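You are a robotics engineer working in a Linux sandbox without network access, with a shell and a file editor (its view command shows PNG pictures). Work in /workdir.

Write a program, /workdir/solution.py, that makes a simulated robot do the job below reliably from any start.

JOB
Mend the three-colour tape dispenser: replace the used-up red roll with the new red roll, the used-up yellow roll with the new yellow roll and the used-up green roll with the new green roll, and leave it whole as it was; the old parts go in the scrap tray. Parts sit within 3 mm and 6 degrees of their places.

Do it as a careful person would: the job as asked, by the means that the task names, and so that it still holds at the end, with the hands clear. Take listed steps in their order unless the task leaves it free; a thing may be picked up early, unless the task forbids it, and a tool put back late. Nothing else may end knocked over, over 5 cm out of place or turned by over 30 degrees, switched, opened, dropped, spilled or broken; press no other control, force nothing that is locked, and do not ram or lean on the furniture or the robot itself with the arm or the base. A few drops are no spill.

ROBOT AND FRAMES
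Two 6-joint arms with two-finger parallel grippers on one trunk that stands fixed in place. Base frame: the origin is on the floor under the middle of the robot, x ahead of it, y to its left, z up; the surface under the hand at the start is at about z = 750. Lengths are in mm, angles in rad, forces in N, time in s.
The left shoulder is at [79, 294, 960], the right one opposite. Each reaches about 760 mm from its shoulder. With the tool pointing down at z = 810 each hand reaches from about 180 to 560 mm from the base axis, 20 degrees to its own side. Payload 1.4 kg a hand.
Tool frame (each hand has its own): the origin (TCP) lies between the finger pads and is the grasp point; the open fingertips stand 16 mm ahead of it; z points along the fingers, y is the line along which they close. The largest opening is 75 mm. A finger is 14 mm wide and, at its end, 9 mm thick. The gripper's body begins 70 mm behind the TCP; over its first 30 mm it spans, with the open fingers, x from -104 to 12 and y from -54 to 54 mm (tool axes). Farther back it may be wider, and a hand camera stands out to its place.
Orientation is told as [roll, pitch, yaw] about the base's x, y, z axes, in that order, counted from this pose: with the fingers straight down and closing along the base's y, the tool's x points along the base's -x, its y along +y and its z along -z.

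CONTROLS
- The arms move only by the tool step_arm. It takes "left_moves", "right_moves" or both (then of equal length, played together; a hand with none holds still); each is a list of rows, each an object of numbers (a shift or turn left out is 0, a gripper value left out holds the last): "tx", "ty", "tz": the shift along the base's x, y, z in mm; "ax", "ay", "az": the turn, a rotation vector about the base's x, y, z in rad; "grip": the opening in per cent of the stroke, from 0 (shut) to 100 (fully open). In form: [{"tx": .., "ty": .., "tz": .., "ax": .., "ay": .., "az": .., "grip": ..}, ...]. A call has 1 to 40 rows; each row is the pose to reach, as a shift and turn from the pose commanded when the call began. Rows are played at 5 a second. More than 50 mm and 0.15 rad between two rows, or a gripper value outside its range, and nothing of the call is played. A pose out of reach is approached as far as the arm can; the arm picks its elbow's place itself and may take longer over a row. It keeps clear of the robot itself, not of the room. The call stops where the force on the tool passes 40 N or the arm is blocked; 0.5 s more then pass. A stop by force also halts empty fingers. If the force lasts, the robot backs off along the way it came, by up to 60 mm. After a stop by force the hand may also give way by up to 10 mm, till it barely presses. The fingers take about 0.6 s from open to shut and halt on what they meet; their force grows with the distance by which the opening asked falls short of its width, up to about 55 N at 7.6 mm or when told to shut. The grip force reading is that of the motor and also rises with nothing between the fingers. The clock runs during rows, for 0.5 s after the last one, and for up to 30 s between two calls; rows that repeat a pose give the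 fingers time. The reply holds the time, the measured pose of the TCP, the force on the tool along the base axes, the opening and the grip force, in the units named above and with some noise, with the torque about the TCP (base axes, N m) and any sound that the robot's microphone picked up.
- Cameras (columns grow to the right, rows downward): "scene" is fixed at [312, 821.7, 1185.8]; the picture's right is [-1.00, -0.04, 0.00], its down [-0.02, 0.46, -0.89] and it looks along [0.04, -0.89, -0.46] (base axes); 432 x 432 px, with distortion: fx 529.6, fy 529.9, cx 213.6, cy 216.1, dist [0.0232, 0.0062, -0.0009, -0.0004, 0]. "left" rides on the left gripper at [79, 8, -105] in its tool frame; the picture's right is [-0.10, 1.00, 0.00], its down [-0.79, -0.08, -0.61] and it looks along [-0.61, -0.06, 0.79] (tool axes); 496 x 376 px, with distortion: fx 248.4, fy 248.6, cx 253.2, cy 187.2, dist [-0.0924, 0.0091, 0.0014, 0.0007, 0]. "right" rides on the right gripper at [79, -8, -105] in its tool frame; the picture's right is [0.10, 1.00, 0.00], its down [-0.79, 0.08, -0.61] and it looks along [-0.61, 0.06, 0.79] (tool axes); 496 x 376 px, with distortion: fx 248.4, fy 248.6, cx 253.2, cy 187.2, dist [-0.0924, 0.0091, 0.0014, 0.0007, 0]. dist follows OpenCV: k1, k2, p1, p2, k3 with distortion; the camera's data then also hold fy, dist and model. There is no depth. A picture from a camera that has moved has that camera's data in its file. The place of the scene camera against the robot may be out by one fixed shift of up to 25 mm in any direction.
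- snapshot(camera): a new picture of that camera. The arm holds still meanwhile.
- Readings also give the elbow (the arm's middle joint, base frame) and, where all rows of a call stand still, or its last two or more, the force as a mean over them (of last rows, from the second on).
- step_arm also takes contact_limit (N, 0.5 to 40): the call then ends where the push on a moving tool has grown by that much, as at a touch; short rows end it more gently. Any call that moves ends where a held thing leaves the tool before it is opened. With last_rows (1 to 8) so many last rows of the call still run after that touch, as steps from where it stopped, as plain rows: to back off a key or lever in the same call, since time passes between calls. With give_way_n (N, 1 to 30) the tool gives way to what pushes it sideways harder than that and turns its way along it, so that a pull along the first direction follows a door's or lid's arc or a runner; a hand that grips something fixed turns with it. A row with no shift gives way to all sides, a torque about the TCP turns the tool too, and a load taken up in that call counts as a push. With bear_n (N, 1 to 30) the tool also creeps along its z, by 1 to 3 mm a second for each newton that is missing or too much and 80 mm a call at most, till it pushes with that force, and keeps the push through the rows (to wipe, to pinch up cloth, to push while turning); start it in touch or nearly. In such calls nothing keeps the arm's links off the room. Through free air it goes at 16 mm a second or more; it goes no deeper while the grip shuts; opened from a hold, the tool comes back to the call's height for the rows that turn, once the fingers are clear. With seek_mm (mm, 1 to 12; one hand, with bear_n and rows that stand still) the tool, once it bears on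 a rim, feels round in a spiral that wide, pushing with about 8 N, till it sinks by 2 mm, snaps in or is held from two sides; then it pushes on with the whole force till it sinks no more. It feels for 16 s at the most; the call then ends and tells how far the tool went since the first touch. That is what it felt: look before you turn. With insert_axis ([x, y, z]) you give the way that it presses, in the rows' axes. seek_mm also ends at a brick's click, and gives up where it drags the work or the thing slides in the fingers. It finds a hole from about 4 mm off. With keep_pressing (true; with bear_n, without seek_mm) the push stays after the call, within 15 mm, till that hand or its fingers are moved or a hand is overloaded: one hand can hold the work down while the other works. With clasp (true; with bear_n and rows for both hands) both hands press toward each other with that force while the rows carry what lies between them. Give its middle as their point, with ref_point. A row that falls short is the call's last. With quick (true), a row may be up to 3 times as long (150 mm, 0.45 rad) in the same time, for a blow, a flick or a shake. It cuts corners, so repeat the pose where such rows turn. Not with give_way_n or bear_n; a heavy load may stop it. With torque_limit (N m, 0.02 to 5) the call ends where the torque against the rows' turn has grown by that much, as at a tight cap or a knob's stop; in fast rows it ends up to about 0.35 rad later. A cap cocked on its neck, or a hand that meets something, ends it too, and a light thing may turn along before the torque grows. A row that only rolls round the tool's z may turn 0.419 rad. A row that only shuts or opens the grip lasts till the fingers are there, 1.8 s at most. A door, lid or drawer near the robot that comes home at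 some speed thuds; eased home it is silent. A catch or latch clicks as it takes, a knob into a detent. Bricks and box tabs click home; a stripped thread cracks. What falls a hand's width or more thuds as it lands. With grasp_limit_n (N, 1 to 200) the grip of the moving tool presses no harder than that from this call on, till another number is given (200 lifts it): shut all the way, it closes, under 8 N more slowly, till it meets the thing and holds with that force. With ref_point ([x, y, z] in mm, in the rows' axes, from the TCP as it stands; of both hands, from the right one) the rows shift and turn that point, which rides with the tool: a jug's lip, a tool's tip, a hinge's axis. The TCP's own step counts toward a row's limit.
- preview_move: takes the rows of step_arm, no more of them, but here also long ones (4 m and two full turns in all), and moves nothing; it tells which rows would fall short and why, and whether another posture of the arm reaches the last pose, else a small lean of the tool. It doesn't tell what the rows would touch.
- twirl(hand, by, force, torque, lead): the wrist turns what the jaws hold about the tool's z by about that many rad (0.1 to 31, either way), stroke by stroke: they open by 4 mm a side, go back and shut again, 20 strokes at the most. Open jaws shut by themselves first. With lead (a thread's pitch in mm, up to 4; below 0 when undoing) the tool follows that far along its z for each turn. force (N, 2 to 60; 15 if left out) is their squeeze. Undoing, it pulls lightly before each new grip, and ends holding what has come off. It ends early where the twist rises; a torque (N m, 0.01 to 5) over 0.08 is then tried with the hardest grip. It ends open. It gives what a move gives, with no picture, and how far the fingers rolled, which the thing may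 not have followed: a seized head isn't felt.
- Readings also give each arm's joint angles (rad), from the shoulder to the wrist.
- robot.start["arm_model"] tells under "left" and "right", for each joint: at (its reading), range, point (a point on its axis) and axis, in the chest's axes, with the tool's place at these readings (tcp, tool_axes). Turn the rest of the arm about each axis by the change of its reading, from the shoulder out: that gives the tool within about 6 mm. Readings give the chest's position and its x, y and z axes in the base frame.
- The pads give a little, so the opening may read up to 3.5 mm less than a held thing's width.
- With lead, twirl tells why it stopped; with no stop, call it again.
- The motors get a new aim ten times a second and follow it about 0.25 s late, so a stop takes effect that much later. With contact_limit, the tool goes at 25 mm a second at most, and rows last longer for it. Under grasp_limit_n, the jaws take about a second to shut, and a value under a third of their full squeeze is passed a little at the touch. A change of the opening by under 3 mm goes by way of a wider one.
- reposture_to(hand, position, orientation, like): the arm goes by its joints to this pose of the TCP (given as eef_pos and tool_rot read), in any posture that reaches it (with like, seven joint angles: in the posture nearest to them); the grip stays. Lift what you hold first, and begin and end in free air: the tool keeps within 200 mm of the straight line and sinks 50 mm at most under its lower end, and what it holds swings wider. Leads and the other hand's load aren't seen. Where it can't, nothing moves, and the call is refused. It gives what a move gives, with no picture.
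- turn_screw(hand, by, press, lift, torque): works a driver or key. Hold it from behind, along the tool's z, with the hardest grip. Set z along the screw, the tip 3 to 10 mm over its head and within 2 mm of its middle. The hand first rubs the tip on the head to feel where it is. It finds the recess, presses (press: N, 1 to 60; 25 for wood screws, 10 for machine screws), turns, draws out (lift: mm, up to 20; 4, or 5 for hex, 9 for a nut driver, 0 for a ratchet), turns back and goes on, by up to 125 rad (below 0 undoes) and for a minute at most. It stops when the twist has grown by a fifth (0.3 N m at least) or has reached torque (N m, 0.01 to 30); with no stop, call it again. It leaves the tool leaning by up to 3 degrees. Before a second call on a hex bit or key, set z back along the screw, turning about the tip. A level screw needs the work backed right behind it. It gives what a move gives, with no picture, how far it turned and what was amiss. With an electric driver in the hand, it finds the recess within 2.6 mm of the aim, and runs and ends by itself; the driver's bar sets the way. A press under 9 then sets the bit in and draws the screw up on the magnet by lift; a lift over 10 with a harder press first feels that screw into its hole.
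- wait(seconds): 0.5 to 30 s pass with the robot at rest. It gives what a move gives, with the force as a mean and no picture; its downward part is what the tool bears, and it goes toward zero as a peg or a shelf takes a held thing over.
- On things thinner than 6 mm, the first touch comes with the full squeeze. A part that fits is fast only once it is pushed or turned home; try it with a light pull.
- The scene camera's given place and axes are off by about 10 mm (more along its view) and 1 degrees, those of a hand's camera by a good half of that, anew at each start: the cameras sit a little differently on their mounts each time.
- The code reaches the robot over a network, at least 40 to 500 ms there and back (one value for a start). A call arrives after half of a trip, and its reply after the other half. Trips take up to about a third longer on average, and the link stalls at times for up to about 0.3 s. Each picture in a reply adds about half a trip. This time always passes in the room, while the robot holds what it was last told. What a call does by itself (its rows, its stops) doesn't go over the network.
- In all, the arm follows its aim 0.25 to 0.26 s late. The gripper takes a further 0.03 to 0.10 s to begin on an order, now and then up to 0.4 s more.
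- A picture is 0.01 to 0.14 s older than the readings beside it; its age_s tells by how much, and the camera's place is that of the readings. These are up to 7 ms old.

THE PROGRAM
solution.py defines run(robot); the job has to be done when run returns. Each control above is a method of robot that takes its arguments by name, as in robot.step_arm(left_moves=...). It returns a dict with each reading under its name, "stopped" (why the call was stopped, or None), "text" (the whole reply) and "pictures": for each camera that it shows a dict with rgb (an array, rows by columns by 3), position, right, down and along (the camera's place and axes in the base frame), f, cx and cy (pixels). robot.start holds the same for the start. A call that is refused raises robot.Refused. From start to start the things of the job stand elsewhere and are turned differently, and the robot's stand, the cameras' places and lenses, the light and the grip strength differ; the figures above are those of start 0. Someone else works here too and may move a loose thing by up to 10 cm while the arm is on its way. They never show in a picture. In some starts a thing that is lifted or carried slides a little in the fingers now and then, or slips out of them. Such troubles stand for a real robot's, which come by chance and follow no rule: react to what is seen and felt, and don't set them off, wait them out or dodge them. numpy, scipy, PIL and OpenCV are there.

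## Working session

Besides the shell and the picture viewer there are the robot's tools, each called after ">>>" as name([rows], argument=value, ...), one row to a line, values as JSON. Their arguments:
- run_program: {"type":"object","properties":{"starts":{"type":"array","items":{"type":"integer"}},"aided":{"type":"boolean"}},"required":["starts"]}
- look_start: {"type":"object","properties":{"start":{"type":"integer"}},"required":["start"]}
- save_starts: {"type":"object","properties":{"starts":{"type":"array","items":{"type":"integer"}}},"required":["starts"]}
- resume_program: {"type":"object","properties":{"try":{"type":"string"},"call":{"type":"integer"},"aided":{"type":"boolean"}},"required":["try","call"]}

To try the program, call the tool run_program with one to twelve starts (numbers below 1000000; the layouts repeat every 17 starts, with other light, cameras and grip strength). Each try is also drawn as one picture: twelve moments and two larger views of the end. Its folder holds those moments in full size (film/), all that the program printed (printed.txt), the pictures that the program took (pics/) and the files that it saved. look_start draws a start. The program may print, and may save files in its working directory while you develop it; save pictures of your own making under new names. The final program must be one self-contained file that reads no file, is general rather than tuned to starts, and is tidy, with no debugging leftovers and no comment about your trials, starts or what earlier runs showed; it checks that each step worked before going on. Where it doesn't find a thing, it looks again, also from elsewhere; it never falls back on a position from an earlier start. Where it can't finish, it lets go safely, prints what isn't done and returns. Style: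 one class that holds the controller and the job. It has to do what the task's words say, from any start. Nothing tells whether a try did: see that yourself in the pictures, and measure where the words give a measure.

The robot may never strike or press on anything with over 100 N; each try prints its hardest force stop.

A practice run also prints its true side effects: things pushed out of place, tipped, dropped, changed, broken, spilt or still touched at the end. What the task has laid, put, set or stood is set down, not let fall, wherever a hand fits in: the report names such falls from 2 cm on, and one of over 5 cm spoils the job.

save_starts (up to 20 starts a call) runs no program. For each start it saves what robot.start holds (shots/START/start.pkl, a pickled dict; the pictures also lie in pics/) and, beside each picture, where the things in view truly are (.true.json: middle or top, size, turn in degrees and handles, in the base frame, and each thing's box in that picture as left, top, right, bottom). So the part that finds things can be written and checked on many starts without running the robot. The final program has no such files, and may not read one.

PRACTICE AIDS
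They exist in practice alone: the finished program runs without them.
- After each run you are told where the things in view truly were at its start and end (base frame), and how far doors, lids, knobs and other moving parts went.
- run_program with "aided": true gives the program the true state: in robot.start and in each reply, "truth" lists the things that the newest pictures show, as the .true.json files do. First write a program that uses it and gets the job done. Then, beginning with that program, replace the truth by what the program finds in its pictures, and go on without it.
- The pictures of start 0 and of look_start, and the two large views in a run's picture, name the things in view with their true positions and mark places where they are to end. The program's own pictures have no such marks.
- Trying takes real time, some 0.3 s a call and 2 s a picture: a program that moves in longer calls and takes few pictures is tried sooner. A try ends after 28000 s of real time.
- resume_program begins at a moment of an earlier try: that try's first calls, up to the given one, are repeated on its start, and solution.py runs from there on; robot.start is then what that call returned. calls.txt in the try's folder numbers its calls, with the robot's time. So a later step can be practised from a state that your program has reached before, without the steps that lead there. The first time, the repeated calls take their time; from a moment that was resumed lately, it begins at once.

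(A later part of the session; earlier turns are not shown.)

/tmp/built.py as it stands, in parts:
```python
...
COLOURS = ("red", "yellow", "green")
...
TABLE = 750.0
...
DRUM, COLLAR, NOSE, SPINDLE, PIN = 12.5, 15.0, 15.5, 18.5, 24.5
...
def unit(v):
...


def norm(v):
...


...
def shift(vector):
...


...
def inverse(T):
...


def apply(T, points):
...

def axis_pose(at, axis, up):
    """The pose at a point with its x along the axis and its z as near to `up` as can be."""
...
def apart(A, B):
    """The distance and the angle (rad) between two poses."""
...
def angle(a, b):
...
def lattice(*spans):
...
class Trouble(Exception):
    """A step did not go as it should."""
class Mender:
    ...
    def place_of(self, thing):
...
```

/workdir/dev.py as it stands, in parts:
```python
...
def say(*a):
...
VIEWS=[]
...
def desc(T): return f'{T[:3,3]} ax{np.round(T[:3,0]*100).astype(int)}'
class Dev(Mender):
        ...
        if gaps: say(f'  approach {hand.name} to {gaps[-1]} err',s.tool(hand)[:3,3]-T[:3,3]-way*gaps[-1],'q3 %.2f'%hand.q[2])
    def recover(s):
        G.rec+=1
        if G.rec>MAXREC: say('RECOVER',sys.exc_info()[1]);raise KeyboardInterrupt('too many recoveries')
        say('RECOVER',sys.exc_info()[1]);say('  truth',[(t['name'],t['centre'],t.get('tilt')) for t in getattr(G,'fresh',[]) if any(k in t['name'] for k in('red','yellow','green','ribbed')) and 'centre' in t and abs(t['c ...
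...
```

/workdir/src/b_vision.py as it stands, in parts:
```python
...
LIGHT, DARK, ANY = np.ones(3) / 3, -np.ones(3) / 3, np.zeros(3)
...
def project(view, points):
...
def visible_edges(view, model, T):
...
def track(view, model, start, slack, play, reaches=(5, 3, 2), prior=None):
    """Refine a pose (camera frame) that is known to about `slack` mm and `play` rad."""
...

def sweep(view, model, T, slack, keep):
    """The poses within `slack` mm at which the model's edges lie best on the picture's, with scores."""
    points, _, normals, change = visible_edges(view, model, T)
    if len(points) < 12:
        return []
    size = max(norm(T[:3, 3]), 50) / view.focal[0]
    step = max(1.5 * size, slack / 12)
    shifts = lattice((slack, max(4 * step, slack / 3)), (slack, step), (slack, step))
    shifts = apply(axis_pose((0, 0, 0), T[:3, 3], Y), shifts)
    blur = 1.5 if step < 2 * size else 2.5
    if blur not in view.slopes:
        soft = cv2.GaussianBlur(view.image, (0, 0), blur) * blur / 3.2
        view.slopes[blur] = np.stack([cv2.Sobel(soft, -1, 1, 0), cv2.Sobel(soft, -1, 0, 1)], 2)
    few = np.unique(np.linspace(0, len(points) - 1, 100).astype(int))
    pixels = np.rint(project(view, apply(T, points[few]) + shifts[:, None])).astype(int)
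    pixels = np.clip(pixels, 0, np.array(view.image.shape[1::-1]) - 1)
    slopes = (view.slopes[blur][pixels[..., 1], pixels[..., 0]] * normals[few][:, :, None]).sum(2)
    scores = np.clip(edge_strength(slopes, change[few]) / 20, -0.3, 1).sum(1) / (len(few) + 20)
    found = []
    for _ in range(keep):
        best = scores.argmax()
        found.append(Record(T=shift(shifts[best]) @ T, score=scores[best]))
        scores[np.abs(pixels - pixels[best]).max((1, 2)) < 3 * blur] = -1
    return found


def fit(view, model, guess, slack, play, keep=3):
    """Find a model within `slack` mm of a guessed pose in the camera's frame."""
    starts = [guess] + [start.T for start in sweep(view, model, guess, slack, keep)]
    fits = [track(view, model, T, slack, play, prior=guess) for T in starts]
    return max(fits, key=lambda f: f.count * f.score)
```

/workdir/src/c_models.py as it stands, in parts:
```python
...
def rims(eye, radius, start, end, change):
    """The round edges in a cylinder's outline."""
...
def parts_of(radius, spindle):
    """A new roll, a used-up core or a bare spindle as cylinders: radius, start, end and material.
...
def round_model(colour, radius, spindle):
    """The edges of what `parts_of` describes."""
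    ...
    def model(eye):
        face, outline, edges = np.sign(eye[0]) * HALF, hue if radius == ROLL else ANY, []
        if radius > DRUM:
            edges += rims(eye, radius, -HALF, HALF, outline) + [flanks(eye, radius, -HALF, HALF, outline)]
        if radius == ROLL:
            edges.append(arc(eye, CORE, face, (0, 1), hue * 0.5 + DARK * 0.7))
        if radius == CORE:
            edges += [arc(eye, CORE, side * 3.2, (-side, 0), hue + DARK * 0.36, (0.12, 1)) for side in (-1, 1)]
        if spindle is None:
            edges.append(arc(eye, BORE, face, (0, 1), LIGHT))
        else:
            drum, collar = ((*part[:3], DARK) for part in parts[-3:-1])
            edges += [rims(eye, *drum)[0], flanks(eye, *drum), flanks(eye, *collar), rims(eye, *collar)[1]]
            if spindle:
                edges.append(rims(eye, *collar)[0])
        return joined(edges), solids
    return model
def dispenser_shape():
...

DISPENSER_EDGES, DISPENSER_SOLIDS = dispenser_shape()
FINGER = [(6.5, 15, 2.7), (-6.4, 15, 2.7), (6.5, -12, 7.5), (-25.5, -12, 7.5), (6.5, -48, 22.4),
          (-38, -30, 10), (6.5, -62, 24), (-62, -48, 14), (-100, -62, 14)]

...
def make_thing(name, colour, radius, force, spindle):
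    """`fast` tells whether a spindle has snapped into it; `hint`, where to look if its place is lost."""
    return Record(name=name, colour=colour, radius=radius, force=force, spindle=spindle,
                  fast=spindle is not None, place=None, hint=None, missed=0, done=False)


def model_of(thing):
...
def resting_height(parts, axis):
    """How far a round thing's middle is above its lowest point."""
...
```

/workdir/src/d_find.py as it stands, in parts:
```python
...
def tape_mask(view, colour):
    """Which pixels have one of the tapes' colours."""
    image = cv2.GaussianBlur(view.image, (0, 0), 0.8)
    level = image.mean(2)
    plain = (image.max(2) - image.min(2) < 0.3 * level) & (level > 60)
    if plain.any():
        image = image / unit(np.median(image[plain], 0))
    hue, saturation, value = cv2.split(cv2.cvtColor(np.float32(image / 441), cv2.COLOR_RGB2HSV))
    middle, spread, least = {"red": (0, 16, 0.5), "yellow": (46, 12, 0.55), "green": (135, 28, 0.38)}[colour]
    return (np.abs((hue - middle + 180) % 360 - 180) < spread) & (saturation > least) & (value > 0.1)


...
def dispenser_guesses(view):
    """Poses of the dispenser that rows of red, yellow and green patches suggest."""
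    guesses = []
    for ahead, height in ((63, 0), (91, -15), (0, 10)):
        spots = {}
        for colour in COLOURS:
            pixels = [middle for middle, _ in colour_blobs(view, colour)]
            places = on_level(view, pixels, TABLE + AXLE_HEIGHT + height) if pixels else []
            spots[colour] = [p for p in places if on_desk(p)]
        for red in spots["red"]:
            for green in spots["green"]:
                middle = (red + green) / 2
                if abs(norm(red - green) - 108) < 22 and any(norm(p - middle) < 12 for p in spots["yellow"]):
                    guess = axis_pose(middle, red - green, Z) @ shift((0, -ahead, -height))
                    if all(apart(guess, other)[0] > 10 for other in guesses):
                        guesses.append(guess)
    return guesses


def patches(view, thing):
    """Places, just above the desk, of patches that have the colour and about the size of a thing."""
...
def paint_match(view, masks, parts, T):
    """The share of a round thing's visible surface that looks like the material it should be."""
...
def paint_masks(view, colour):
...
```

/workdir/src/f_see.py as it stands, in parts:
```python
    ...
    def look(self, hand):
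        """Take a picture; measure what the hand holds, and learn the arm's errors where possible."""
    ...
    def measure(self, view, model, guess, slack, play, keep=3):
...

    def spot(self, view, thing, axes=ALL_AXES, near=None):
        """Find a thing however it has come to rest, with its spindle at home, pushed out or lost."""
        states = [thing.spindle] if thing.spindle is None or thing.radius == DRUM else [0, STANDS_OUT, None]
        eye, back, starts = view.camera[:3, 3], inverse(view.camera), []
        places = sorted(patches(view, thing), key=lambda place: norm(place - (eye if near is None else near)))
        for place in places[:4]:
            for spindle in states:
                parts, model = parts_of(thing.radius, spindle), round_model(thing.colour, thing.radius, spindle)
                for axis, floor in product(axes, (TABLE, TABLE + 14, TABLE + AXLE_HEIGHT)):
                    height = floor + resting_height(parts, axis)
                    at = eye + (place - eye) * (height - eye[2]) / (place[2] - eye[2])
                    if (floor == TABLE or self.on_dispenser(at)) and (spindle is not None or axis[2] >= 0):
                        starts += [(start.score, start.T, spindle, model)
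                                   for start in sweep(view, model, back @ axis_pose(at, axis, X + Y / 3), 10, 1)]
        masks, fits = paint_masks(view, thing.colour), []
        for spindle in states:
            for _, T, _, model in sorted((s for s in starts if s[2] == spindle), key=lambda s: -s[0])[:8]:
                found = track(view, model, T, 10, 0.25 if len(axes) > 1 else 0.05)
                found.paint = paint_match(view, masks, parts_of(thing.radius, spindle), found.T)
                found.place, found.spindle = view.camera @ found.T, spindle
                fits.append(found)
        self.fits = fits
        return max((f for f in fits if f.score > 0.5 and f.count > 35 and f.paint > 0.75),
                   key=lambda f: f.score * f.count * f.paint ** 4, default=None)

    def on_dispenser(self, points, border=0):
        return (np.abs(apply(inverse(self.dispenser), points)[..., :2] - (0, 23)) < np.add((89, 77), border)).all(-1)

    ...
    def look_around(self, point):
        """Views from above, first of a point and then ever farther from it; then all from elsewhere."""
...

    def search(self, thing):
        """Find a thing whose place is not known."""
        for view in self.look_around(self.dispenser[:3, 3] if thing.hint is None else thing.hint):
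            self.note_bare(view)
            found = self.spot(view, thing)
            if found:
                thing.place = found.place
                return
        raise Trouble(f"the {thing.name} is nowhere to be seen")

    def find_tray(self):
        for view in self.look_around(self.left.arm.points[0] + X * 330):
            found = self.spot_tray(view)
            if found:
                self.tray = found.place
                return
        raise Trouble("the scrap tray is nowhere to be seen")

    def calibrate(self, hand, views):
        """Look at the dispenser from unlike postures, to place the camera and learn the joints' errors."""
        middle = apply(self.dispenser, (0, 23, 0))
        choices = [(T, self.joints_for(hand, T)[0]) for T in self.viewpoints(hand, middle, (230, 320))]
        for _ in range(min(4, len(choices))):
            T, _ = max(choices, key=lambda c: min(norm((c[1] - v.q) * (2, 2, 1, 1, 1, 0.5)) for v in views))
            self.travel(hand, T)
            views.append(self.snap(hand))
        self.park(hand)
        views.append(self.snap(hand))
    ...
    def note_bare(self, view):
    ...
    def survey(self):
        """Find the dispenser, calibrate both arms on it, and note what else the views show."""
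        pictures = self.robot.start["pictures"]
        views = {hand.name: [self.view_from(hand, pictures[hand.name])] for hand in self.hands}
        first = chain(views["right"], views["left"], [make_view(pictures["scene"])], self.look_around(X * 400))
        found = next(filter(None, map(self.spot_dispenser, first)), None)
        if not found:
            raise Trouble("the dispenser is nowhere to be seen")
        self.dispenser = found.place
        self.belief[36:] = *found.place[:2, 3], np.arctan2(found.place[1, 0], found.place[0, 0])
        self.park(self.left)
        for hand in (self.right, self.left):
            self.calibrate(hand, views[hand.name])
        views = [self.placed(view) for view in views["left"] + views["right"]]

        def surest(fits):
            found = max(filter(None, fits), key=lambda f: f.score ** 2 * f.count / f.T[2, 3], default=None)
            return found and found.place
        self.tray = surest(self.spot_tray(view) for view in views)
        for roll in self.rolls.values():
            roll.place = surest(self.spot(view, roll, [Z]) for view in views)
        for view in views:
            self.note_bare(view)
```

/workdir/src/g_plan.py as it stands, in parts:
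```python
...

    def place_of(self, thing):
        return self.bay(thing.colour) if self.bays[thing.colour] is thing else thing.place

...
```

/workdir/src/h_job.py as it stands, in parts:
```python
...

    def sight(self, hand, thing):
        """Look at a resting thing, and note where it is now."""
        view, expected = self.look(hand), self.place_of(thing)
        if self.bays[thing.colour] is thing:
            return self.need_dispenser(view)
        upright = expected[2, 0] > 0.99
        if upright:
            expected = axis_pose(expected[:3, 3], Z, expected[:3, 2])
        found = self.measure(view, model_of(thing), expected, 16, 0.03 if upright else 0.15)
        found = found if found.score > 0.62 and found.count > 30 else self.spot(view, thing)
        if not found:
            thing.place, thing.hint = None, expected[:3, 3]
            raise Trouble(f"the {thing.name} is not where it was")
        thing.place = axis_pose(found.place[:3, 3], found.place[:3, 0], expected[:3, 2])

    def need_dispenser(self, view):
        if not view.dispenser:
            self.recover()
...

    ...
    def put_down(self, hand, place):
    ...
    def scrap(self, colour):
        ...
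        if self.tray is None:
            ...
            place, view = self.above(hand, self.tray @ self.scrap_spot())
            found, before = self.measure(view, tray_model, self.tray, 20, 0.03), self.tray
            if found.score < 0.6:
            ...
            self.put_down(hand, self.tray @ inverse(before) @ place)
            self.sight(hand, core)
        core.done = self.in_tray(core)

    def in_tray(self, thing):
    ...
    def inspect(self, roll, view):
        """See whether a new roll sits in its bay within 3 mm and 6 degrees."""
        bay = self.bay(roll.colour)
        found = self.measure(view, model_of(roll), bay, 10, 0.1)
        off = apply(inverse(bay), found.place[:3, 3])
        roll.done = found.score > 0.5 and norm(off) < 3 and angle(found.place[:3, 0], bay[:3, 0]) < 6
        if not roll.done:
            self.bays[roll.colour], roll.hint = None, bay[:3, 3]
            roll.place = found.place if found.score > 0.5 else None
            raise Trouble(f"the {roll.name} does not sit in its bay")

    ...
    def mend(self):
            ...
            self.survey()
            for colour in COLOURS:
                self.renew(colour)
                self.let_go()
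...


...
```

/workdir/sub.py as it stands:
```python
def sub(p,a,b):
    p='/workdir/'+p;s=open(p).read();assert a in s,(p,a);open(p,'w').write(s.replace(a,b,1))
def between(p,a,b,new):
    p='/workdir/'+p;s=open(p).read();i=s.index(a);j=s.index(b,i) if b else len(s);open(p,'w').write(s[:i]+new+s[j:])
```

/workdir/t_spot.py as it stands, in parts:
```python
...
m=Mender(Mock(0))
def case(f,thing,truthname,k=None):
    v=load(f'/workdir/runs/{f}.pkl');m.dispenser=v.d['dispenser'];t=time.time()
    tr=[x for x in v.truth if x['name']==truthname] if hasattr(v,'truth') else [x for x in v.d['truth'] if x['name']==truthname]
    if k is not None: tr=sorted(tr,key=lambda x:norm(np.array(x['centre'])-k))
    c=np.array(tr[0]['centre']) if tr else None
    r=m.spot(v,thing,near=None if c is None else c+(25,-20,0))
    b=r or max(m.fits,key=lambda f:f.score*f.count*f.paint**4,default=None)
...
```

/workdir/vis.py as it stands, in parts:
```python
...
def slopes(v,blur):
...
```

```bash
cd /workdir; python3 - <<'E'
from sub import *
between('src/b_vision.py','def sweep(','def fit(','''def sweep(view, model, T, slack, keep, rough=False):
    """The poses within `slack` mm at which the model's edges lie best on the picture's, with scores."""
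    points, _, normals, change = visible_edges(view, model, T)
    if len(points) < 12:
        return []
    size = max(norm(T[:3, 3]), 50) / view.focal[0]
    step = max(1.5 * size, slack / (5 if rough else 12))
    shifts = lattice((0 if rough else slack, max(4 * step, slack / 3)), (slack, step), (slack, step))
    shifts = apply(axis_pose((0, 0, 0), T[:3, 3], Y), shifts)
    blur = 1.5 if step < 2 * size else 2.5
    if blur not in view.slopes:
        soft = cv2.GaussianBlur(view.image, (0, 0), blur) * blur / 3.2
        view.slopes[blur] = np.dstack([cv2.Sobel(soft, -1, 1, 0), cv2.Sobel(soft, -1, 0, 1)])
    few = np.unique(np.linspace(0, len(points) - 1, 100).astype(int))
    pixels = np.rint(project(view, apply(T, points[few]) + shifts[:, None])).astype(int)
    pixels = np.clip(pixels, 0, np.array(view.image.shape[1::-1]) - 1)
    either = ~change[few].any(1)
    weights = normals[few, :, None] * np.where(either[:, None], LIGHT, change[few])[:, None]
    strength = np.einsum("spk,pk->sp", view.slopes[blur][pixels[..., 1], pixels[..., 0]], weights.reshape(-1, 6))
    scores = np.clip(np.where(either, abs(strength), strength) / 20, -0.3, 1).sum(1) / (len(few) + 20)
    found = []
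    for _ in range(keep):
        best = scores.argmax()
        found.append(Record(T=shift(shifts[best]) @ T, score=scores[best]))
        scores[np.abs(pixels - pixels[best]).max((1, 2)) < 3 * blur] = -1
    return found


''')
sub('src/c_models.py','''            if spindle:
                edges.append(rims(eye, *collar)[0])
''','')
between('src/f_see.py','    def spot(self, view, thing,','    def on_dispenser','''    def strange(self, view, thing, places):
        """The places that the view cannot owe to the dispenser's labels or to other known things."""
        if thing.radius == DRUM:
            known = [(self.place_of(other)[:3, 3], 26) for other in self.things
                     if other is not thing and other.spindle is not None and self.place_of(other) is not None]
        else:
            known = [(apply(self.bay(thing.colour), label), 6) for label in LABELS]
            twin = (self.cores if thing.radius == ROLL else self.rolls)[thing.colour]
            known += [] if self.place_of(twin) is None else [(self.place_of(twin)[:3, 3], twin.radius)]
        eye = view.camera[:3, 3]
        return [place for place in places
                if all(norm(np.cross(at - eye, unit(place - eye))) > radius for at, radius in known)]

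    def spot(self, view, thing, near, axes=ALL_AXES):
        """Find a thing however it has come to rest, with its spindle at home, pushed out or lost."""
        states = [thing.spindle] if thing.spindle is None or thing.radius == DRUM else [0, STANDS_OUT, None]
        places = sorted(self.strange(view, thing, patches(view, thing)), key=lambda place: norm(place - near))
        eye, back, masks, fits = view.camera[:3, 3], inverse(view.camera), paint_masks(view, thing.colour), []
        for place, spindle in product(places[:4], states):
            parts, model = parts_of(thing.radius, spindle), round_model(thing.colour, thing.radius, spindle)
            starts = []
            for axis, floor in product(axes, (TABLE, TABLE + 14, TABLE + AXLE_HEIGHT)):
                at = eye + (place - eye) * (floor + resting_height(parts, axis) - eye[2]) / (place[2] - eye[2])
                if self.on_dispenser(at, 10 if floor > TABLE else -10) == (floor > TABLE):
                    if spindle is not None or axis[2] >= 0:
                        starts += sweep(view, model, back @ axis_pose(at, axis, X + Y / 3), 14, 1, rough=True)
            for start in sorted(starts, key=lambda start: -start.score)[:6]:
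                found = track(view, model, start.T, 8, 0.25 if len(axes) > 1 else 0.05)
                found.paint = paint_match(view, masks, parts, found.T)
                found.place, found.spindle = view.camera @ found.T, spindle
                fits.append(found)
        self.fits = fits
        return max((f for f in fits if f.score > 0.6 and f.count > 35 and f.paint > 0.8),
                   key=lambda f: f.score * f.count * f.paint ** 4, default=None)

''')
sub('src/f_see.py',"self.spot(view, roll, [Z])","self.spot(view, roll, view.camera[:3, 3], [Z])")
sub('src/d_find.py',"    for ahead, height in ((63, 0), (91, -15), (0, 10)):","    for _, ahead, height in (*LABELS, (0, 0, 10)):")
sub('src/c_models.py',"DISPENSER_EDGES, DISPENSER_SOLIDS = dispenser_shape()\n","DISPENSER_EDGES, DISPENSER_SOLIDS = dispenser_shape()\nLABELS = [(0, 63, 0), (0, 91, -15)]\n")
sub('src/d_find.py','{"red": (0, 16, 0.5),','{"red": (0, 16, 0.42),')
sub('t_spot.py',"near=None if c is None else c+(25,-20,0))","c+(25,-20,0))")
sub('t_spot.py',"t=time.time()\n","t=time.time();m.bays={c:None for c in COLOURS}\n")
E
python3 t_spot.py
```

```text
017_start4/dbg/108_r new red roll truth [385.  31. 805.] 5 | FOUND [389.2  40.3 805.2] tilt 4 sp 15.0 0.72/113 paint 0.96 5.5s 2
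017_start4/dbg/110_r new red roll truth [385.  31. 805.] 5 | FOUND [393.   40.6 804.7] tilt 5 sp 15.0 0.96/168 paint 0.97 4.4s 3
017_start4/dbg/112_r new red roll truth [385.  31. 805.] 5 | FOUND [392.5  41.7 804.5] tilt 5 sp 15.0 0.94/165 paint 0.97 5.2s 2
017_start4/dbg/166_r new red roll truth [385.  31. 805.] 5 | FOUND [392.5  40.6 805. ] tilt 5 sp 15.0 0.92/160 paint 0.96 5.7s 2
017_start4/dbg/172_r new red roll truth [385.  31. 805.] 5 | FOUND [389.3  40.7 806. ] tilt 6 sp 15.0 0.84/85 paint 0.95 5.6s 2
017_start4/dbg/190_l new red roll truth [385.  31. 805.] 5 | none None 0.1s 1
017_start4/dbg/192_l new red roll truth [385.  31. 805.] 5 | FOUND [389.1  36.9 802.6] tilt 7 sp 15.0 0.93/152 paint 0.96 5.3s 2
017_start4/dbg/166_r spindle of the red roll truth [372. 169. 764.] 96 | none [353.5 131.9 824.3] tilt 121 sp 0 0.51/37 paint 0.92 5.1s 37
017_start4/dbg/168_r spindle of the red roll truth [372. 169. 764.] 96 | FOUND [355.  158.9 773.5] tilt 122 sp 0 0.61/46 paint 0.83 3.9s 35
017_start4/dbg/170_r spindle of the red roll truth [372. 169. 764.] 96 | none [390.3  62.4 801.3] tilt 88 sp 0 0.56/40 paint 0.93 6.3s 25
017_start4/dbg/172_r spindle of the red roll truth [372. 169. 764.] 96 | FOUND [400.1  62.  804.5] tilt 6 sp 0 0.61/39 paint 0.97 6.5s 30
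017_start4/dbg/190_l spindle of the red roll truth [372. 169. 764.] 96 | none [415.1  90.8 810.2] tilt 95 sp 0 0.59/45 paint 0.88 4.6s 21
017_start4/dbg/190_l used-up green roll truth [459. -21. 781.] 90 | none [468.8  -7.2 776.5] tilt 101 sp None 0.57/93 paint 0.83 4.2s 3
017_start4/dbg/192_l used-up green roll truth [459. -21. 781.] 90 | none [476.1 -52.8 775.1] tilt 60 sp None 0.47/43 paint 0.85 7.2s 2
017_start4/dbg/194_l used-up green roll truth [459. -21. 781.] 90 | none None 0.1s 1
017_start8/dbg/166_r used-up green roll truth [320.  97. 767.] 90 | FOUND [310.1 104.9 763.8] tilt 92 sp 0 0.88/137 paint 0.96 3.1s 2
017_start8/dbg/168_r used-up green roll truth [320.  97. 767.] 90 | FOUND [313.  106.7 763.8] tilt 93 sp 0 0.86/134 paint 0.95 3.0s 1
017_start8/dbg/170_r used-up green roll truth [320.  97. 767.] 90 | none None 0.1s 0
017_start13/dbg/121_l used-up green roll truth [391. -90. 781.] 90 | FOUND [389.8 -79.3 783.7] tilt 96 sp 0 0.80/123 paint 0.88 6.9s 1
017_start8/dbg/166_r used-up red roll truth [430. 199. 763.] 180 | FOUND [416.6 208.4 764.2] tilt 1 sp None 0.93/148 paint 0.96 3.3s 2
017_start8/dbg/166_r used-up yellow roll truth [327. 216. 763.] 180 | none [313.  221.7 766.7] tilt 3 sp None 0.74/118 paint 0.72 3.3s 2
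017_start8/dbg/168_r used-up red roll truth [430. 199. 763.] 180 | FOUND [419.8 209.7 764.8] tilt 1 sp None 0.93/148 paint 0.94 2.6s 2
017_start8/dbg/168_r used-up yellow roll truth [327. 216. 763.] 180 | none [292.  -20.5 825.8] tilt 115 sp 15.0 0.62/15 paint 0.81 3.7s 1
017_start8/dbg/168_r new red roll truth [524.  12. 759.] 0 | FOUND [518.2  24.3 759.3] tilt 1 sp None 0.89/176 paint 0.98 2.7s 3
```

```bash
cd /workdir; python3 - <<'E'
from sub import *
between('src/f_see.py','    def search(self, thing):','    def find_tray','''    def locate(self, view, thing):
        """Note where a view shows a resting thing, and what has become of its spindle."""
        expected, found = thing.place, None
        if expected is not None:
            upright = expected[2, 0] > 0.99
            if upright:
                expected = axis_pose(expected[:3, 3], Z, expected[:3, 2])
            found = self.measure(view, model_of(thing), expected, 16, 0.03 if upright else 0.15)
            found.spindle, thing.hint = thing.spindle, expected[:3, 3]
        if not (found and found.score > 0.62 and found.count > 30):
            found = self.spot(view, thing, thing.hint)
        if not found:
            return False
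        axis = found.place[:3, 0] * (-1 if found.spindle is None and found.place[2, 0] < -0.5 else 1)
        thing.place = axis_pose(found.place[:3, 3], axis, Z + X / 9 if expected is None else expected[:3, 2])
        if found.spindle is None and thing.spindle is not None:
            self.spindles[thing.colour].hint = thing.place[:3, 3]
        thing.spindle, thing.fast = found.spindle, thing.fast and found.spindle == 0
        if thing.radius > DRUM and thing.fast and self.in_bay(thing.colour, thing.place):
            self.bays[thing.colour], thing.place = thing, None
        return True

    def search(self, thing):
        """Find a thing whose place is not known."""
        for view in self.look_around(thing.hint) if thing.missed < 2 else ():
            self.note_bare(view)
            if self.locate(view, thing):
                return
        thing.missed += 1
        raise Trouble(f"the {thing.name} is nowhere to be seen")

''')
sub('src/c_models.py','place=None, hint=None, missed=0','place=None, hint=np.array([350, -250, TABLE]), missed=0')
sub('src/f_see.py',"self.spot(view, roll, view.camera[:3, 3], [Z])","self.spot(view, roll, roll.hint, [Z])")
between('src/h_job.py','    def sight(self','    def need_dispenser','''    def sight(self, hand, thing):
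        """Look at a resting thing, and note where it is now."""
        view = self.look(hand)
        if self.bays[thing.colour] is thing:
            self.need_dispenser(view)
        elif not self.locate(view, thing):
            thing.place = None
            raise Trouble(f"the {thing.name} is not where it was")

''')
sub('src/g_plan.py','''    def place_of(self''','''    def in_bay(self, colour, place):
        bay = self.bay(colour)
        return apart(place, bay)[0] < 3 and angle(place[:3, 0], bay[:3, 0]) < 6

    def place_of(self''')
between('src/h_job.py','        bay = self.bay(roll.colour)\n        found = self.measure(view, model_of(roll)','            raise Trouble(f"the {roll.name} does not sit','''        bay = self.bay(roll.colour)
        found = self.measure(view, model_of(roll), bay, 10, 0.1)
        roll.done = found.score > 0.5 and self.in_bay(roll.colour, found.place)
        if not roll.done:
            self.bays[roll.colour], roll.hint = None, bay[:3, 3]
            roll.place = found.place if found.score > 0.5 else None
''')
between('src/h_job.py','            found, before = self.measure(view, tray_model','            self.sight(hand, core)\n        core.done','''            place = inverse(self.tray) @ place
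            self.follow_tray(view)
            place = self.tray @ place
            if any(other.done and apart(other.place, place)[0] < 34 for other in self.cores.values()):
                raise Trouble("the place in the scrap tray is taken")
            self.put_down(hand, place)
''')
sub('src/f_see.py','''            if found:
                self.tray = found.place
                return
        raise Trouble("the scrap tray is nowhere to be seen")
''','''            if found:
                return self.note_tray(view, found)
        raise Trouble("the scrap tray is nowhere to be seen")

    def follow_tray(self, view):
        found = self.measure(view, tray_model, self.tray, 20, 0.03)
        if found.score > 0.6:
            return self.note_tray(view, found)
        self.find_tray()
        raise Trouble("the scrap tray was not where it had been")

    def note_tray(self, view, found):
        """Note where the scrap tray is, and what lies in it."""
        before, along = self.tray, found.place[:3, 0] * (1, 1, 0)
        self.tray = axis_pose(found.place[:3, 3], along if before is None or along @ before[:3, 0] > 0 else -along, Z)
        self.tray[2, 3] = (self.tray[2, 3] + TABLE) / 2
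        for core in self.cores.values():
            if core.done:
                core.place = expected = self.tray @ inverse(before) @ core.place
                if self.locate(view, core) and not self.in_tray(core):
                    core.place = expected
''')
sub('src/f_see.py',"for view in self.look_around(self.left.arm.points[0] + X * 330):","for view in self.look_around(self.left.arm.points[0] + X * 330 if self.tray is None else self.tray[:3, 3]):")
sub('src/h_job.py',"            for colour in COLOURS:\n                self.renew","            for colour in COLOURS * 2:\n                self.renew")
sub('dev.py',"    def recover(s):","""    def spot(s,view,thing,near,*a):
        f=super().spot(view,thing,near,*a)
        if not a:
            b=f or max(s.fits,key=lambda f:f.score*f.count*f.paint**4,default=None)
            say(f'  spot v{view.n} {thing.name}','FOUND' if f else 'none',b and f'{desc(b.place)} sp {b.spindle} {b.score:.2f}/{b.count} paint {b.paint:.2f}')
            if not hasattr(view,'fits'): view.fits=[];VIEWS.append(view)
            if b and hasattr(b,'pixels'): b.guess=b.T;view.fits.append(b)
        return f
    def recover(s):""")
E
grep -n "def scrap" -A26 src/h_job.py | head -40; python3 t_plan.py | head -5
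```

```text
184:    def scrap(self, colour):
185-        """Lay the used-up roll in the scrap tray, and see that it is there."""
186-        hand, core = self.left, self.cores[colour]
187-        if self.tray is None:
188-            self.find_tray()
189-        if self.left.held is not core and self.right.held is not core and core.place is None:
190-            self.search(core)
191-        if not self.in_tray(core):
192-            self.obtain(core, hand, SIDE_GRIPS + TOP_GRIPS, lambda grip: True)
193-            place, view = self.above(hand, self.tray @ self.scrap_spot())
194-            place = inverse(self.tray) @ place
195-            self.follow_tray(view)
196-            place = self.tray @ place
197-            if any(other.done and apart(other.place, place)[0] < 34 for other in self.cores.values()):
198-                raise Trouble("the place in the scrap tray is taken")
199-            self.put_down(hand, place)
200-            self.sight(hand, core)
201-        core.done = self.in_tray(core)
202-
203-    def in_tray(self, thing):
204-        if thing.place is None:
205-            return False
206-        local = apply(inverse(self.tray), thing.place[:3, 3])
207-        return (np.abs(local[:2]) < TRAY.half - 8).all() and local[2] < 35
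208-
209-    def thread(self, colour):
210-        """Put the spindle into the new roll, nose first, till its pin stands on the desk."""
 0 | 113/  0 r5 e1.7 113/  0 r5  24 e0.8  24 t 52,  0 | 113/  0 r5 e1.8 113/  0 r5  24 e2.6  24 t-52,  0 | 113/  0 r5 e1.8 113/  0 r5  24 e2.2  24 t  0,  0 10s
 1 | -67/  0 r3 e1.7 -67/  0 r5  24 e1.8  24 t 52,  0 | -67/  0 r3 e1.4 -67/  0 r5  24 e2.5  24 t-52,  0 | -67/  0 r3 e1.1 -67/  0 r5  24 e2.3  24 t  0,  0 8s
 2 | -67/  0 r3 e2.4 -67/  0 r5  24 e2.2  24 t 52,  0 | -67/  0 r3 e2.2 -67/  0 r5  24 e2.4  24 t-52,  0 | -67/  0 r3 e2.0 -67/  0 r5  24 e2.5  24 t  0,  0 7s
 3 | -67/  0 r3 e2.2 -67/  0 r5  24 e2.2  24 t 52,  0 | -67/  0 r3 e2.1 -67/  0 r5  38 e0.8  38 t-52,  0 | -67/  0 r3 e1.9 -67/  0 r5  24 e2.0  24 t  0,  0 7s
 4 | -67/  0 r3 e1.6 -67/  0 r5  24 e1.6  24 t 52,  0 | -67/  0 r3 e1.4 -67/  0 r5  24 e2.4  24 t-26,  0 | -67/  0 r3 e1.2 -67/  0 r5  24 e2.4  24 t-52, 26 9s
```

>>> run_program(starts=[0,1,3,8,10,13], aided=true)

```text
start 0: the program ran to its end; ended at 605 s after 383 calls; force stops 0; side effects: none; picture: runs/023_start0/film.png
truly, at the start (base frame, mm): three-colour tape dispenser middle [370.0, 90.0, 778.0], turned -143.0 degrees; ribbed spindle middle [427.0, 105.0, 795.0], turned -147.0 degrees; ribbed spindle middle [384.0, 72.0, 795.0], turned -147.0 degrees; ribbed spindle middle [341.0, 40.0, 795.0], turned -147.0 degrees; red roll middle [572.0, -43.0, 759.0], turned -55.0 degrees; yellow roll middle [265.0, -298.0, 759.0], turned 68.0 degrees; green roll middle [370.0, -93.0, 759.0], turned 177.0 degrees; used-up red roll middle [427.0, 105.0, 795.0], turned 38.0 degrees; used-up yellow roll middle [384.0, 72.0, 795.0], turned 38.0 degrees; used-up green roll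 middle [341.0, 40.0, 795.0], turned 38.0 degrees; scrap top [471.0, 338.0, 754.0], turned -86.0 degrees; scrap tray middle [471.0, 338.0, 762.0], turned -86.0 degrees; supply tray middle [471.0, -228.0, 756.0], turned -95.0 degrees; tape spindle middle [622.0, 37.0, 787.0], turned 90.0 degrees; empty tape core middle [622.0, 34.0, 787.0], turned 100.0 degrees; tape dispenser middle [612.0, 37.0, 776.0], turned -90.0 degrees
truly, at the end (base frame, mm): three-colour tape dispenser middle [370.0, 90.0, 778.0], turned -143.0 degrees; ribbed spindle middle [427.0, 104.0, 795.0], turned 127.0 degrees; ribbed spindle middle [385.0, 72.0, 795.0], turned 127.0 degrees; ribbed spindle middle [341.0, 40.0, 795.0], turned -53.0 degrees; red roll middle [427.0, 104.0, 795.0], turned 127.0 degrees; yellow roll middle [385.0, 72.0, 795.0], turned -53.0 degrees; green roll middle [341.0, 40.0, 795.0], turned -53.0 degrees; used-up red roll middle [519.0, 346.0, 771.0], turned -86.0 degrees; used-up yellow roll middle [422.0, 340.0, 771.0], turned -86.0 degrees; used-up green roll middle [474.0, 344.0, 771.0], turned -86.0 degrees; scrap top [471.0, 338.0, 754.0], turned -86.0 degrees; scrap tray middle [471.0, 338.0, 762.0], turned -86.0 degrees; supply tray middle [471.0, -228.0, 756.0], turned -95.0 degrees; stapler arm middle [331.0, -700.0, 791.0], turned to -0.0 degrees (shut 0.0, open 9.0); stapler middle [330.0, -700.0, 766.0], turned -20.0 degrees; highlighter middle [490.0, -700.0, 759.0], turned -10.0 degrees
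truly, parts that move: front right aerial turns from 0 (shut) to -75 (open) degrees: -16.2 at the start, -16.2 to -16.2 on the way, -16.2 at the end; stapler arm turns from 0 (shut) to 9 (open) degrees: -0 at the start, -0 to -0 on the way, -0 at the end; tape end slides from 0 (shut) to 90 (open) mm: 0 at the start, 0 to 0 on the way, 0 at the end; right aerial turns from 0 (shut) to -75 (open) degrees: -5.1 at the start, -5.1 to -5.1 on the way, -5.1 at the end; rear right aerial turns from 0 (shut) to 75 (open) degrees: 8.5 at the start, 8.5 to 8.5 on the way, 8.5 at the end; router power button slides from 0 (shut) to 2 (open) mm: -0 at the start, -0 to -0 on the way, -0 at the end
the right arm stopped: stopped in row 6 (right hand): the held thing left the tool; the commanded pose is now the measured one

start 1: the program ran to its end; ended at 630 s after 385 calls; force stops 0; side effects: tp tray is still touched; picture: runs/023_start1/film.png
truly, at the start (base frame, mm): three-colour tape dispenser middle [326.0, -95.0, 778.0], turned -81.0 degrees; ribbed spindle middle [341.0, -38.0, 795.0], turned -86.0 degrees; ribbed spindle middle [349.0, -92.0, 795.0], turned -86.0 degrees; ribbed spindle middle [357.0, -145.0, 795.0], turned -86.0 degrees; red roll middle [493.0, -200.0, 759.0], turned 99.0 degrees; yellow roll middle [347.0, -333.0, 763.0], turned -116.0 degrees; green roll middle [370.0, -428.0, 759.0], turned -16.0 degrees; used-up red roll middle [341.0, -38.0, 795.0], turned 99.0 degrees; used-up yellow roll middle [349.0, -92.0, 795.0], turned 99.0 degrees; used-up green roll middle [357.0, -145.0, 795.0], turned 99.0 degrees; scrap top [422.0, 154.0, 754.0], turned -120.0 degrees; supply tray middle [349.0, -346.0, 756.0],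 turned -90.0 degrees; scrap tray middle [422.0, 154.0, 762.0], turned -120.0 degrees; clear tape roll middle [551.0, -272.0, 756.0], turned -90.0 degrees; empty tape core middle [572.0, -117.0, 787.0], turned 100.0 degrees; tape dispenser middle [562.0, -113.0, 776.0], turned -90.0 degrees
truly, at the end (base frame, mm): three-colour tape dispenser middle [327.0, -95.0, 778.0], turned -81.0 degrees; ribbed spindle middle [341.0, -38.0, 795.0], turned -172.0 degrees; ribbed spindle middle [349.0, -91.0, 795.0], turned -171.0 degrees; ribbed spindle middle [376.0, -432.0, 774.0], turned -108.0 degrees; red roll middle [341.0, -38.0, 795.0], turned 8.0 degrees; yellow roll middle [349.0, -91.0, 795.0], turned -171.0 degrees; green roll middle [375.0, -432.0, 759.0], turned -15.0 degrees; used-up red roll middle [464.0, 126.0, 771.0], turned 60.0 degrees; used-up yellow roll middle [377.0, 184.0, 771.0], turned -120.0 degrees; used-up green roll middle [419.0, 152.0, 771.0], turned 60.0 degrees; scrap top [422.0, 154.0, 754.0], turned -120.0 degrees; supply tray middle [394.0, -343.0, 756.0], turned -116.0 degrees; tape end middle [527.0, -271.0, 756.0], slid to 0.0 (shut 0.0, open 90.0); clear tape roll middle [551.0, -272.0, 756.0], turned -90.0 degrees; scrap tray middle [422.0, 154.0, 762.0], turned -120.0 degrees; tape dispenser middle [562.0, -113.0, 776.0], turned -90.0 degrees
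truly, parts that move: front right aerial turns from 0 (shut) to -75 (open) degrees: -16.2 at the start, -16.2 to -16.2 on the way, -16.2 at the end; tape end slides from 0 (shut) to 90 (open) mm: 0 at the start, 0 to 0 on the way, 0 at the end; right aerial turns from 0 (shut) to -75 (open) degrees: -5.1 at the start, -5.1 to -5.1 on the way, -5.1 at the end; pairing button slides from 0 (shut) to 2 (open) mm: -0 at the start, -0 to -0 on the way, -0 at the end
the right hand closed to 57.6 mm at the new green roll
the right hand closed to 57.4 mm at the new green roll
the right hand closed to 56.7 mm at the new green roll
the right hand closed to 56.3 mm at the new green roll
the right hand closed to 55.4 mm at the new green roll
something keeps the right hand from the new green roll

start 3: the program ran to its end; ended at 648 s after 384 calls; force stops 0; side effects: none; picture: runs/023_start3/film.png
truly, at the start (base frame, mm): three-colour tape dispenser middle [313.0, 83.0, 778.0], turned -93.0 degrees; ribbed spindle middle [339.0, 136.0, 795.0], turned -97.0 degrees; ribbed spindle middle [336.0, 82.0, 795.0], turned -97.0 degrees; ribbed spindle middle [334.0, 28.0, 795.0], turned -97.0 degrees; red roll middle [336.0, -65.0, 759.0], turned -174.0 degrees; yellow roll middle [541.0, 126.0, 759.0], turned 168.0 degrees; green roll middle [465.0, -294.0, 759.0], turned -32.0 degrees; used-up red roll middle [339.0, 136.0, 795.0], turned 88.0 degrees; used-up yellow roll middle [336.0, 82.0, 795.0], turned 88.0 degrees; used-up green roll middle [334.0, 28.0, 795.0], turned 88.0 degrees; scrap top [401.0, 344.0, 754.0], turned -95.0 degrees; scrap tray middle [401.0, 344.0, 762.0], turned -95.0 degrees; supply tray middle [395.0, -190.0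, 756.0], turned -90.0 degrees; front right aerial middle [670.0, 403.0, 820.0], turned to -16.2 degrees (shut 0.0, open -75.0); tape end middle [577.0, -121.0, 756.0], slid to 0.0 (shut 0.0, open 90.0); tape spindle middle [622.0, 37.0, 787.0], turned 90.0 degrees
truly, at the end (base frame, mm): three-colour tape dispenser middle [313.0, 83.0, 778.0], turned -93.0 degrees; ribbed spindle middle [339.0, 136.0, 795.0], turned -2.0 degrees; ribbed spindle middle [337.0, 82.0, 795.0], turned 178.0 degrees; ribbed spindle middle [334.0, 28.0, 795.0], turned 178.0 degrees; red roll middle [339.0, 136.0, 795.0], turned -2.0 degrees; yellow roll middle [337.0, 82.0, 795.0], turned -2.0 degrees; green roll middle [334.0, 28.0, 795.0], turned 178.0 degrees; used-up red roll middle [451.0, 345.0, 771.0], turned -95.0 degrees; used-up yellow roll middle [352.0, 354.0, 771.0], turned -95.0 degrees; used-up green roll middle [403.0, 341.0, 771.0], turned 85.0 degrees; scrap top [401.0, 344.0, 754.0], turned -95.0 degrees; scrap tray middle [401.0, 344.0, 762.0], turned -95.0 degrees; supply tray middle [395.0, -190.0, 756.0], turned -90.0 degrees; stapler arm middle [331.0, -701.0, 791.0], turned to -0.0 degrees (shut 0.0, open 9.0); stapler middle [330.0, -700.0, 766.0], turned -20.0 degrees; highlighter middle [490.0, -700.0, 759.0], turned -10.0 degrees
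truly, parts that move: front right aerial turns from 0 (shut) to -75 (open) degrees: -16.2 at the start, -16.2 to -16.2 on the way, -16.2 at the end; tape end slides from 0 (shut) to 90 (open) mm: 0 at the start, 0 to 0 on the way, 0 at the end; stapler arm turns from 0 (shut) to 9 (open) degrees: -0 at the start, -0 to -0 on the way, -0 at the end; right aerial turns from 0 (shut) to -75 (open) degrees: -5.1 at the start, -5.1 to -5.1 on the way, -5.1 at the end; router power button slides from 0 (shut) to 2 (open) mm: -0 at the start, -0 to -0 on the way, -0 at the end

start 8: the program ran to its end; ended at 703 s after 360 calls; force stops 0; side effects: none; picture: runs/023_start8/film.png
truly, at the start (base frame, mm): three-colour tape dispenser middle [368.0, -16.0, 778.0], turned -83.0 degrees; ribbed spindle middle [385.0, 41.0, 795.0], turned -88.0 degrees; ribbed spindle middle [391.0, -13.0, 795.0], turned -88.0 degrees; ribbed spindle middle [397.0, -67.0, 795.0], turned -88.0 degrees; red roll middle [509.0, -103.0, 759.0], turned 161.0 degrees; yellow roll middle [281.0, -198.0, 759.0], turned -76.0 degrees; green roll middle [294.0, -375.0, 759.0], turned -82.0 degrees; used-up red roll middle [385.0, 41.0, 795.0], turned 97.0 degrees; used-up yellow roll middle [391.0, -13.0, 795.0], turned 97.0 degrees; used-up green roll middle [397.0, -67.0, 795.0], turned 97.0 degrees; scrap top [381.0, 207.0, 754.0], turned -98.0 degrees; scrap tray middle [381.0, 207.0, 762.0], turned -98.0 degrees; supply tray middle [395.0, -290.0, 756.0], turned -90.0 degrees; empty tape core middle [622.0, -67.0, 787.0], turned 100.0 degrees; tape spindle middle [622.0, -63.0, 787.0], turned 90.0 degrees; tape dispenser middle [612.0, -63.0, 776.0], turned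 -90.0 degrees
truly, at the end (base frame, mm): three-colour tape dispenser middle [368.0, -16.0, 778.0], turned -83.0 degrees; ribbed spindle middle [384.0, 41.0, 795.0], turned 7.0 degrees; ribbed spindle middle [390.0, -13.0, 795.0], turned -173.0 degrees; ribbed spindle middle [397.0, -66.0, 795.0], turned -172.0 degrees; red roll middle [384.0, 41.0, 795.0], turned -173.0 degrees; yellow roll middle [390.0, -13.0, 795.0], turned -173.0 degrees; green roll middle [397.0, -66.0, 795.0], turned -172.0 degrees; used-up red roll middle [435.0, 192.0, 771.0], turned 81.0 degrees; used-up yellow roll middle [355.0, 207.0, 771.0], turned 81.0 degrees; used-up green roll middle [411.0, 229.0, 771.0], turned 37.0 degrees; supply tray middle [395.0, -290.0, 756.0], turned -90.0 degrees; scrap tray middle [381.0, 207.0, 762.0], turned -98.0 degrees; front right aerial middle [670.0, 303.0, 820.0], turned to -16.2 degrees (shut 0.0, open -75.0); tape end middle [577.0, -221.0, 756.0], slid to 0.0 (shut 0.0, open 90.0); clear tape roll middle [601.0, -222.0, 756.0], turned -90.0 degrees; stapler arm middle [331.0, -801.0, 791.0], turned to -0.0 degrees (shut 0.0, open 9.0)
truly, parts that move: front right aerial turns from 0 (shut) to -75 (open) degrees: -16.2 at the start, -16.2 to -16.2 on the way, -16.2 at the end; stapler arm turns from 0 (shut) to 9 (open) degrees: -0 at the start, -0 to -0 on the way, -0 at the end; right aerial turns from 0 (shut) to -75 (open) degrees: -5.1 at the start, -5.1 to -5.1 on the way, -5.1 at the end; tape end slides from 0 (shut) to 90 (open) mm: 0 at the start, 0 to 0 on the way, 0 at the end

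start 10: the program ran to its end; ended at 283 s after 137 calls; force stops 2, the hardest at 43 N; side effects: tp spindle0 is still touched; picture: runs/023_start10/film.png
truly, at the start (base frame, mm): three-colour tape dispenser middle [360.0, -169.0, 778.0], turned -98.0 degrees; ribbed spindle middle [390.0, -119.0, 795.0], turned -103.0 degrees; ribbed spindle middle [382.0, -173.0, 795.0], turned -103.0 degrees; ribbed spindle middle [374.0, -226.0, 795.0], turned -103.0 degrees; red roll middle [222.0, -45.0, 759.0], turned -178.0 degrees; yellow roll middle [189.0, -434.0, 759.0], turned 168.0 degrees; green roll middle [439.0, -454.0, 759.0], turned 72.0 degrees; used-up red roll middle [390.0, -119.0, 795.0], turned 82.0 degrees; used-up yellow roll middle [382.0, -173.0, 795.0], turned 82.0 degrees; used-up green roll middle [374.0, -226.0, 795.0], turned 82.0 degrees; scrap top [245.0, 114.0, 754.0], turned -112.0 degrees; supply tray middle [295.0, -340.0, 756.0], turned -90.0 degrees; scrap tray middle [245.0, 114.0, 762.0], turned -112.0 degrees; clear tape roll middle [501.0, -272.0, 756.0], turned -90.0 degrees; tape spindle middle [522.0, -113.0, 787.0], turned 90.0 degrees; empty tape core middle [522.0, -117.0, 787.0], turned 100.0 degrees
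truly, at the end (base frame, mm): three-colour tape dispenser middle [360.0, -169.0, 778.0], turned -98.0 degrees; ribbed spindle middle [306.0, -402.0, 952.0], turned -115.0 degrees; ribbed spindle middle [382.0, -173.0, 795.0], turned -8.0 degrees; ribbed spindle middle [374.0, -226.0, 795.0], turned -9.0 degrees; red roll middle [222.0, -45.0, 759.0], turned -178.0 degrees; yellow roll middle [189.0, -434.0, 759.0], turned 168.0 degrees; green roll middle [439.0, -454.0, 759.0], turned 72.0 degrees; used-up red roll middle [267.0, 78.0, 771.0], turned -158.0 degrees; used-up yellow roll middle [382.0, -173.0, 795.0], turned -6.0 degrees; used-up green roll middle [374.0, -226.0, 795.0], turned -6.0 degrees; scrap top [245.0, 114.0, 754.0], turned -112.0 degrees; tape end middle [477.0, -271.0, 756.0], slid to 0.0 (shut 0.0, open 90.0); tape dispenser middle [512.0, -113.0, 776.0], turned -90.0 degrees; empty tape core middle [522.0, -117.0, 787.0], turned 100.0 degrees; tape spindle middle [522.0, -113.0, 787.0], turned 90.0 degrees; clear tape roll middle [501.0, -272.0, 756.0], turned -90.0 degrees
truly, parts that move: tape end slides from 0 (shut) to 90 (open) mm: 0 at the start, 0 to 0 on the way, 0 at the end; front right aerial turns from 0 (shut) to -75 (open) degrees: -16.2 at the start, -16.2 to -16.2 on the way, -16.2 at the end; router power button slides from 0 (shut) to 2 (open) mm: -0 at the start, -0 to -0 on the way, -0 at the end; right aerial turns from 0 (shut) to -75 (open) degrees: -5.1 at the start, -5.1 to -5.1 on the way, -5.1 at the end; stapler arm turns from 0 (shut) to 9 (open) degrees: -0 at the start, -0 to -0 on the way, -0 at the end
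the new red roll is not where it was
the new red roll is not where it was
the new red roll is not where it was
the new red roll is not where it was
the new red roll is not where it was
something keeps the left hand from the used-up yellow roll

start 13: the program ran to its end; ended at 701 s after 362 calls; force stops 0; side effects: none; picture: runs/023_start13/film.png
truly, at the start (base frame, mm): three-colour tape dispenser middle [375.0, -9.0, 778.0], turned -128.0 degrees; ribbed spindle middle [426.0, 19.0, 795.0], turned -132.0 degrees; ribbed spindle middle [393.0, -23.0, 795.0], turned -132.0 degrees; ribbed spindle middle [360.0, -66.0, 795.0], turned -132.0 degrees; red roll middle [476.0, -284.0, 763.0], turned -52.0 degrees; yellow roll middle [340.0, -404.0, 759.0], turned 141.0 degrees; green roll middle [263.0, -193.0, 759.0], turned 84.0 degrees; used-up red roll middle [426.0, 19.0, 795.0], turned 53.0 degrees; used-up yellow roll middle [393.0, -23.0, 795.0], turned 53.0 degrees; used-up green roll middle [360.0, -66.0, 795.0], turned 53.0 degrees; scrap top [388.0, 237.0, 754.0], turned -85.0 degrees; supply tray middle [395.0, -290.0, 756.0], turned -90.0 degrees; scrap tray middle [388.0, 237.0, 762.0], turned -85.0 degrees; clear tape roll middle [601.0, -222.0, 756.0], turned -90.0 degrees; empty tape core middle [622.0, -67.0, 787.0], turned 100.0 degrees; tape spindle middle [622.0, -63.0, 787.0], turned 90.0 degrees
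truly, at the end (base frame, mm): three-colour tape dispenser middle [375.0, -9.0, 778.0], turned -128.0 degrees; ribbed spindle middle [426.0, 20.0, 795.0], turned 143.0 degrees; ribbed spindle middle [393.0, -23.0, 795.0], turned -37.0 degrees; ribbed spindle middle [360.0, -66.0, 795.0], turned 141.0 degrees; red roll middle [426.0, 20.0, 795.0], turned 143.0 degrees; yellow roll middle [393.0, -23.0, 795.0], turned -37.0 degrees; green roll middle [360.0, -66.0, 795.0], turned -39.0 degrees; used-up red roll middle [359.0, 234.0, 771.0], turned 50.0 degrees; used-up yellow roll middle [439.0, 238.0, 771.0], turned 95.0 degrees; used-up green roll middle [414.0, 266.0, 771.0], turned -130.0 degrees; scrap top [388.0, 237.0, 754.0], turned -85.0 degrees; supply tray middle [395.0, -290.0, 756.0], turned -90.0 degrees; scrap tray middle [388.0, 237.0, 762.0], turned -85.0 degrees; front right aerial middle [670.0, 303.0, 820.0], turned to -16.2 degrees (shut 0.0, open -75.0); clear tape roll middle [601.0, -222.0, 756.0], turned -90.0 degrees; stapler arm middle [331.0, -801.0, 791.0], turned to -0.0 degrees (shut 0.0, open 9.0)
truly, parts that move: front right aerial turns from 0 (shut) to -75 (open) degrees: -16.2 at the start, -16.2 to -16.2 on the way, -16.2 at the end; tape end slides from 0 (shut) to 90 (open) mm: 0 at the start, 0 to 0 on the way, 0 at the end; wi-fi button slides from 0 (shut) to 2 (open) mm: -0 at the start, -0 to -0 on the way, -0 at the end; right aerial turns from 0 (shut) to -75 (open) degrees: -5.1 at the start, -5.1 to -5.1 on the way, -5.1 at the end; router power button slides from 0 (shut) to 2 (open) mm: -0 at the start, -0 to -0 on the way, -0 at the end; stapler arm turns from 0 (shut) to 9 (open) degrees: -0 at the start, -0 to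 -0 on the way, -0 at the end; pairing button slides from 0 (shut) to 2 (open) mm: -0 at the start, -0 to -0 on the way, -0 at the end
```

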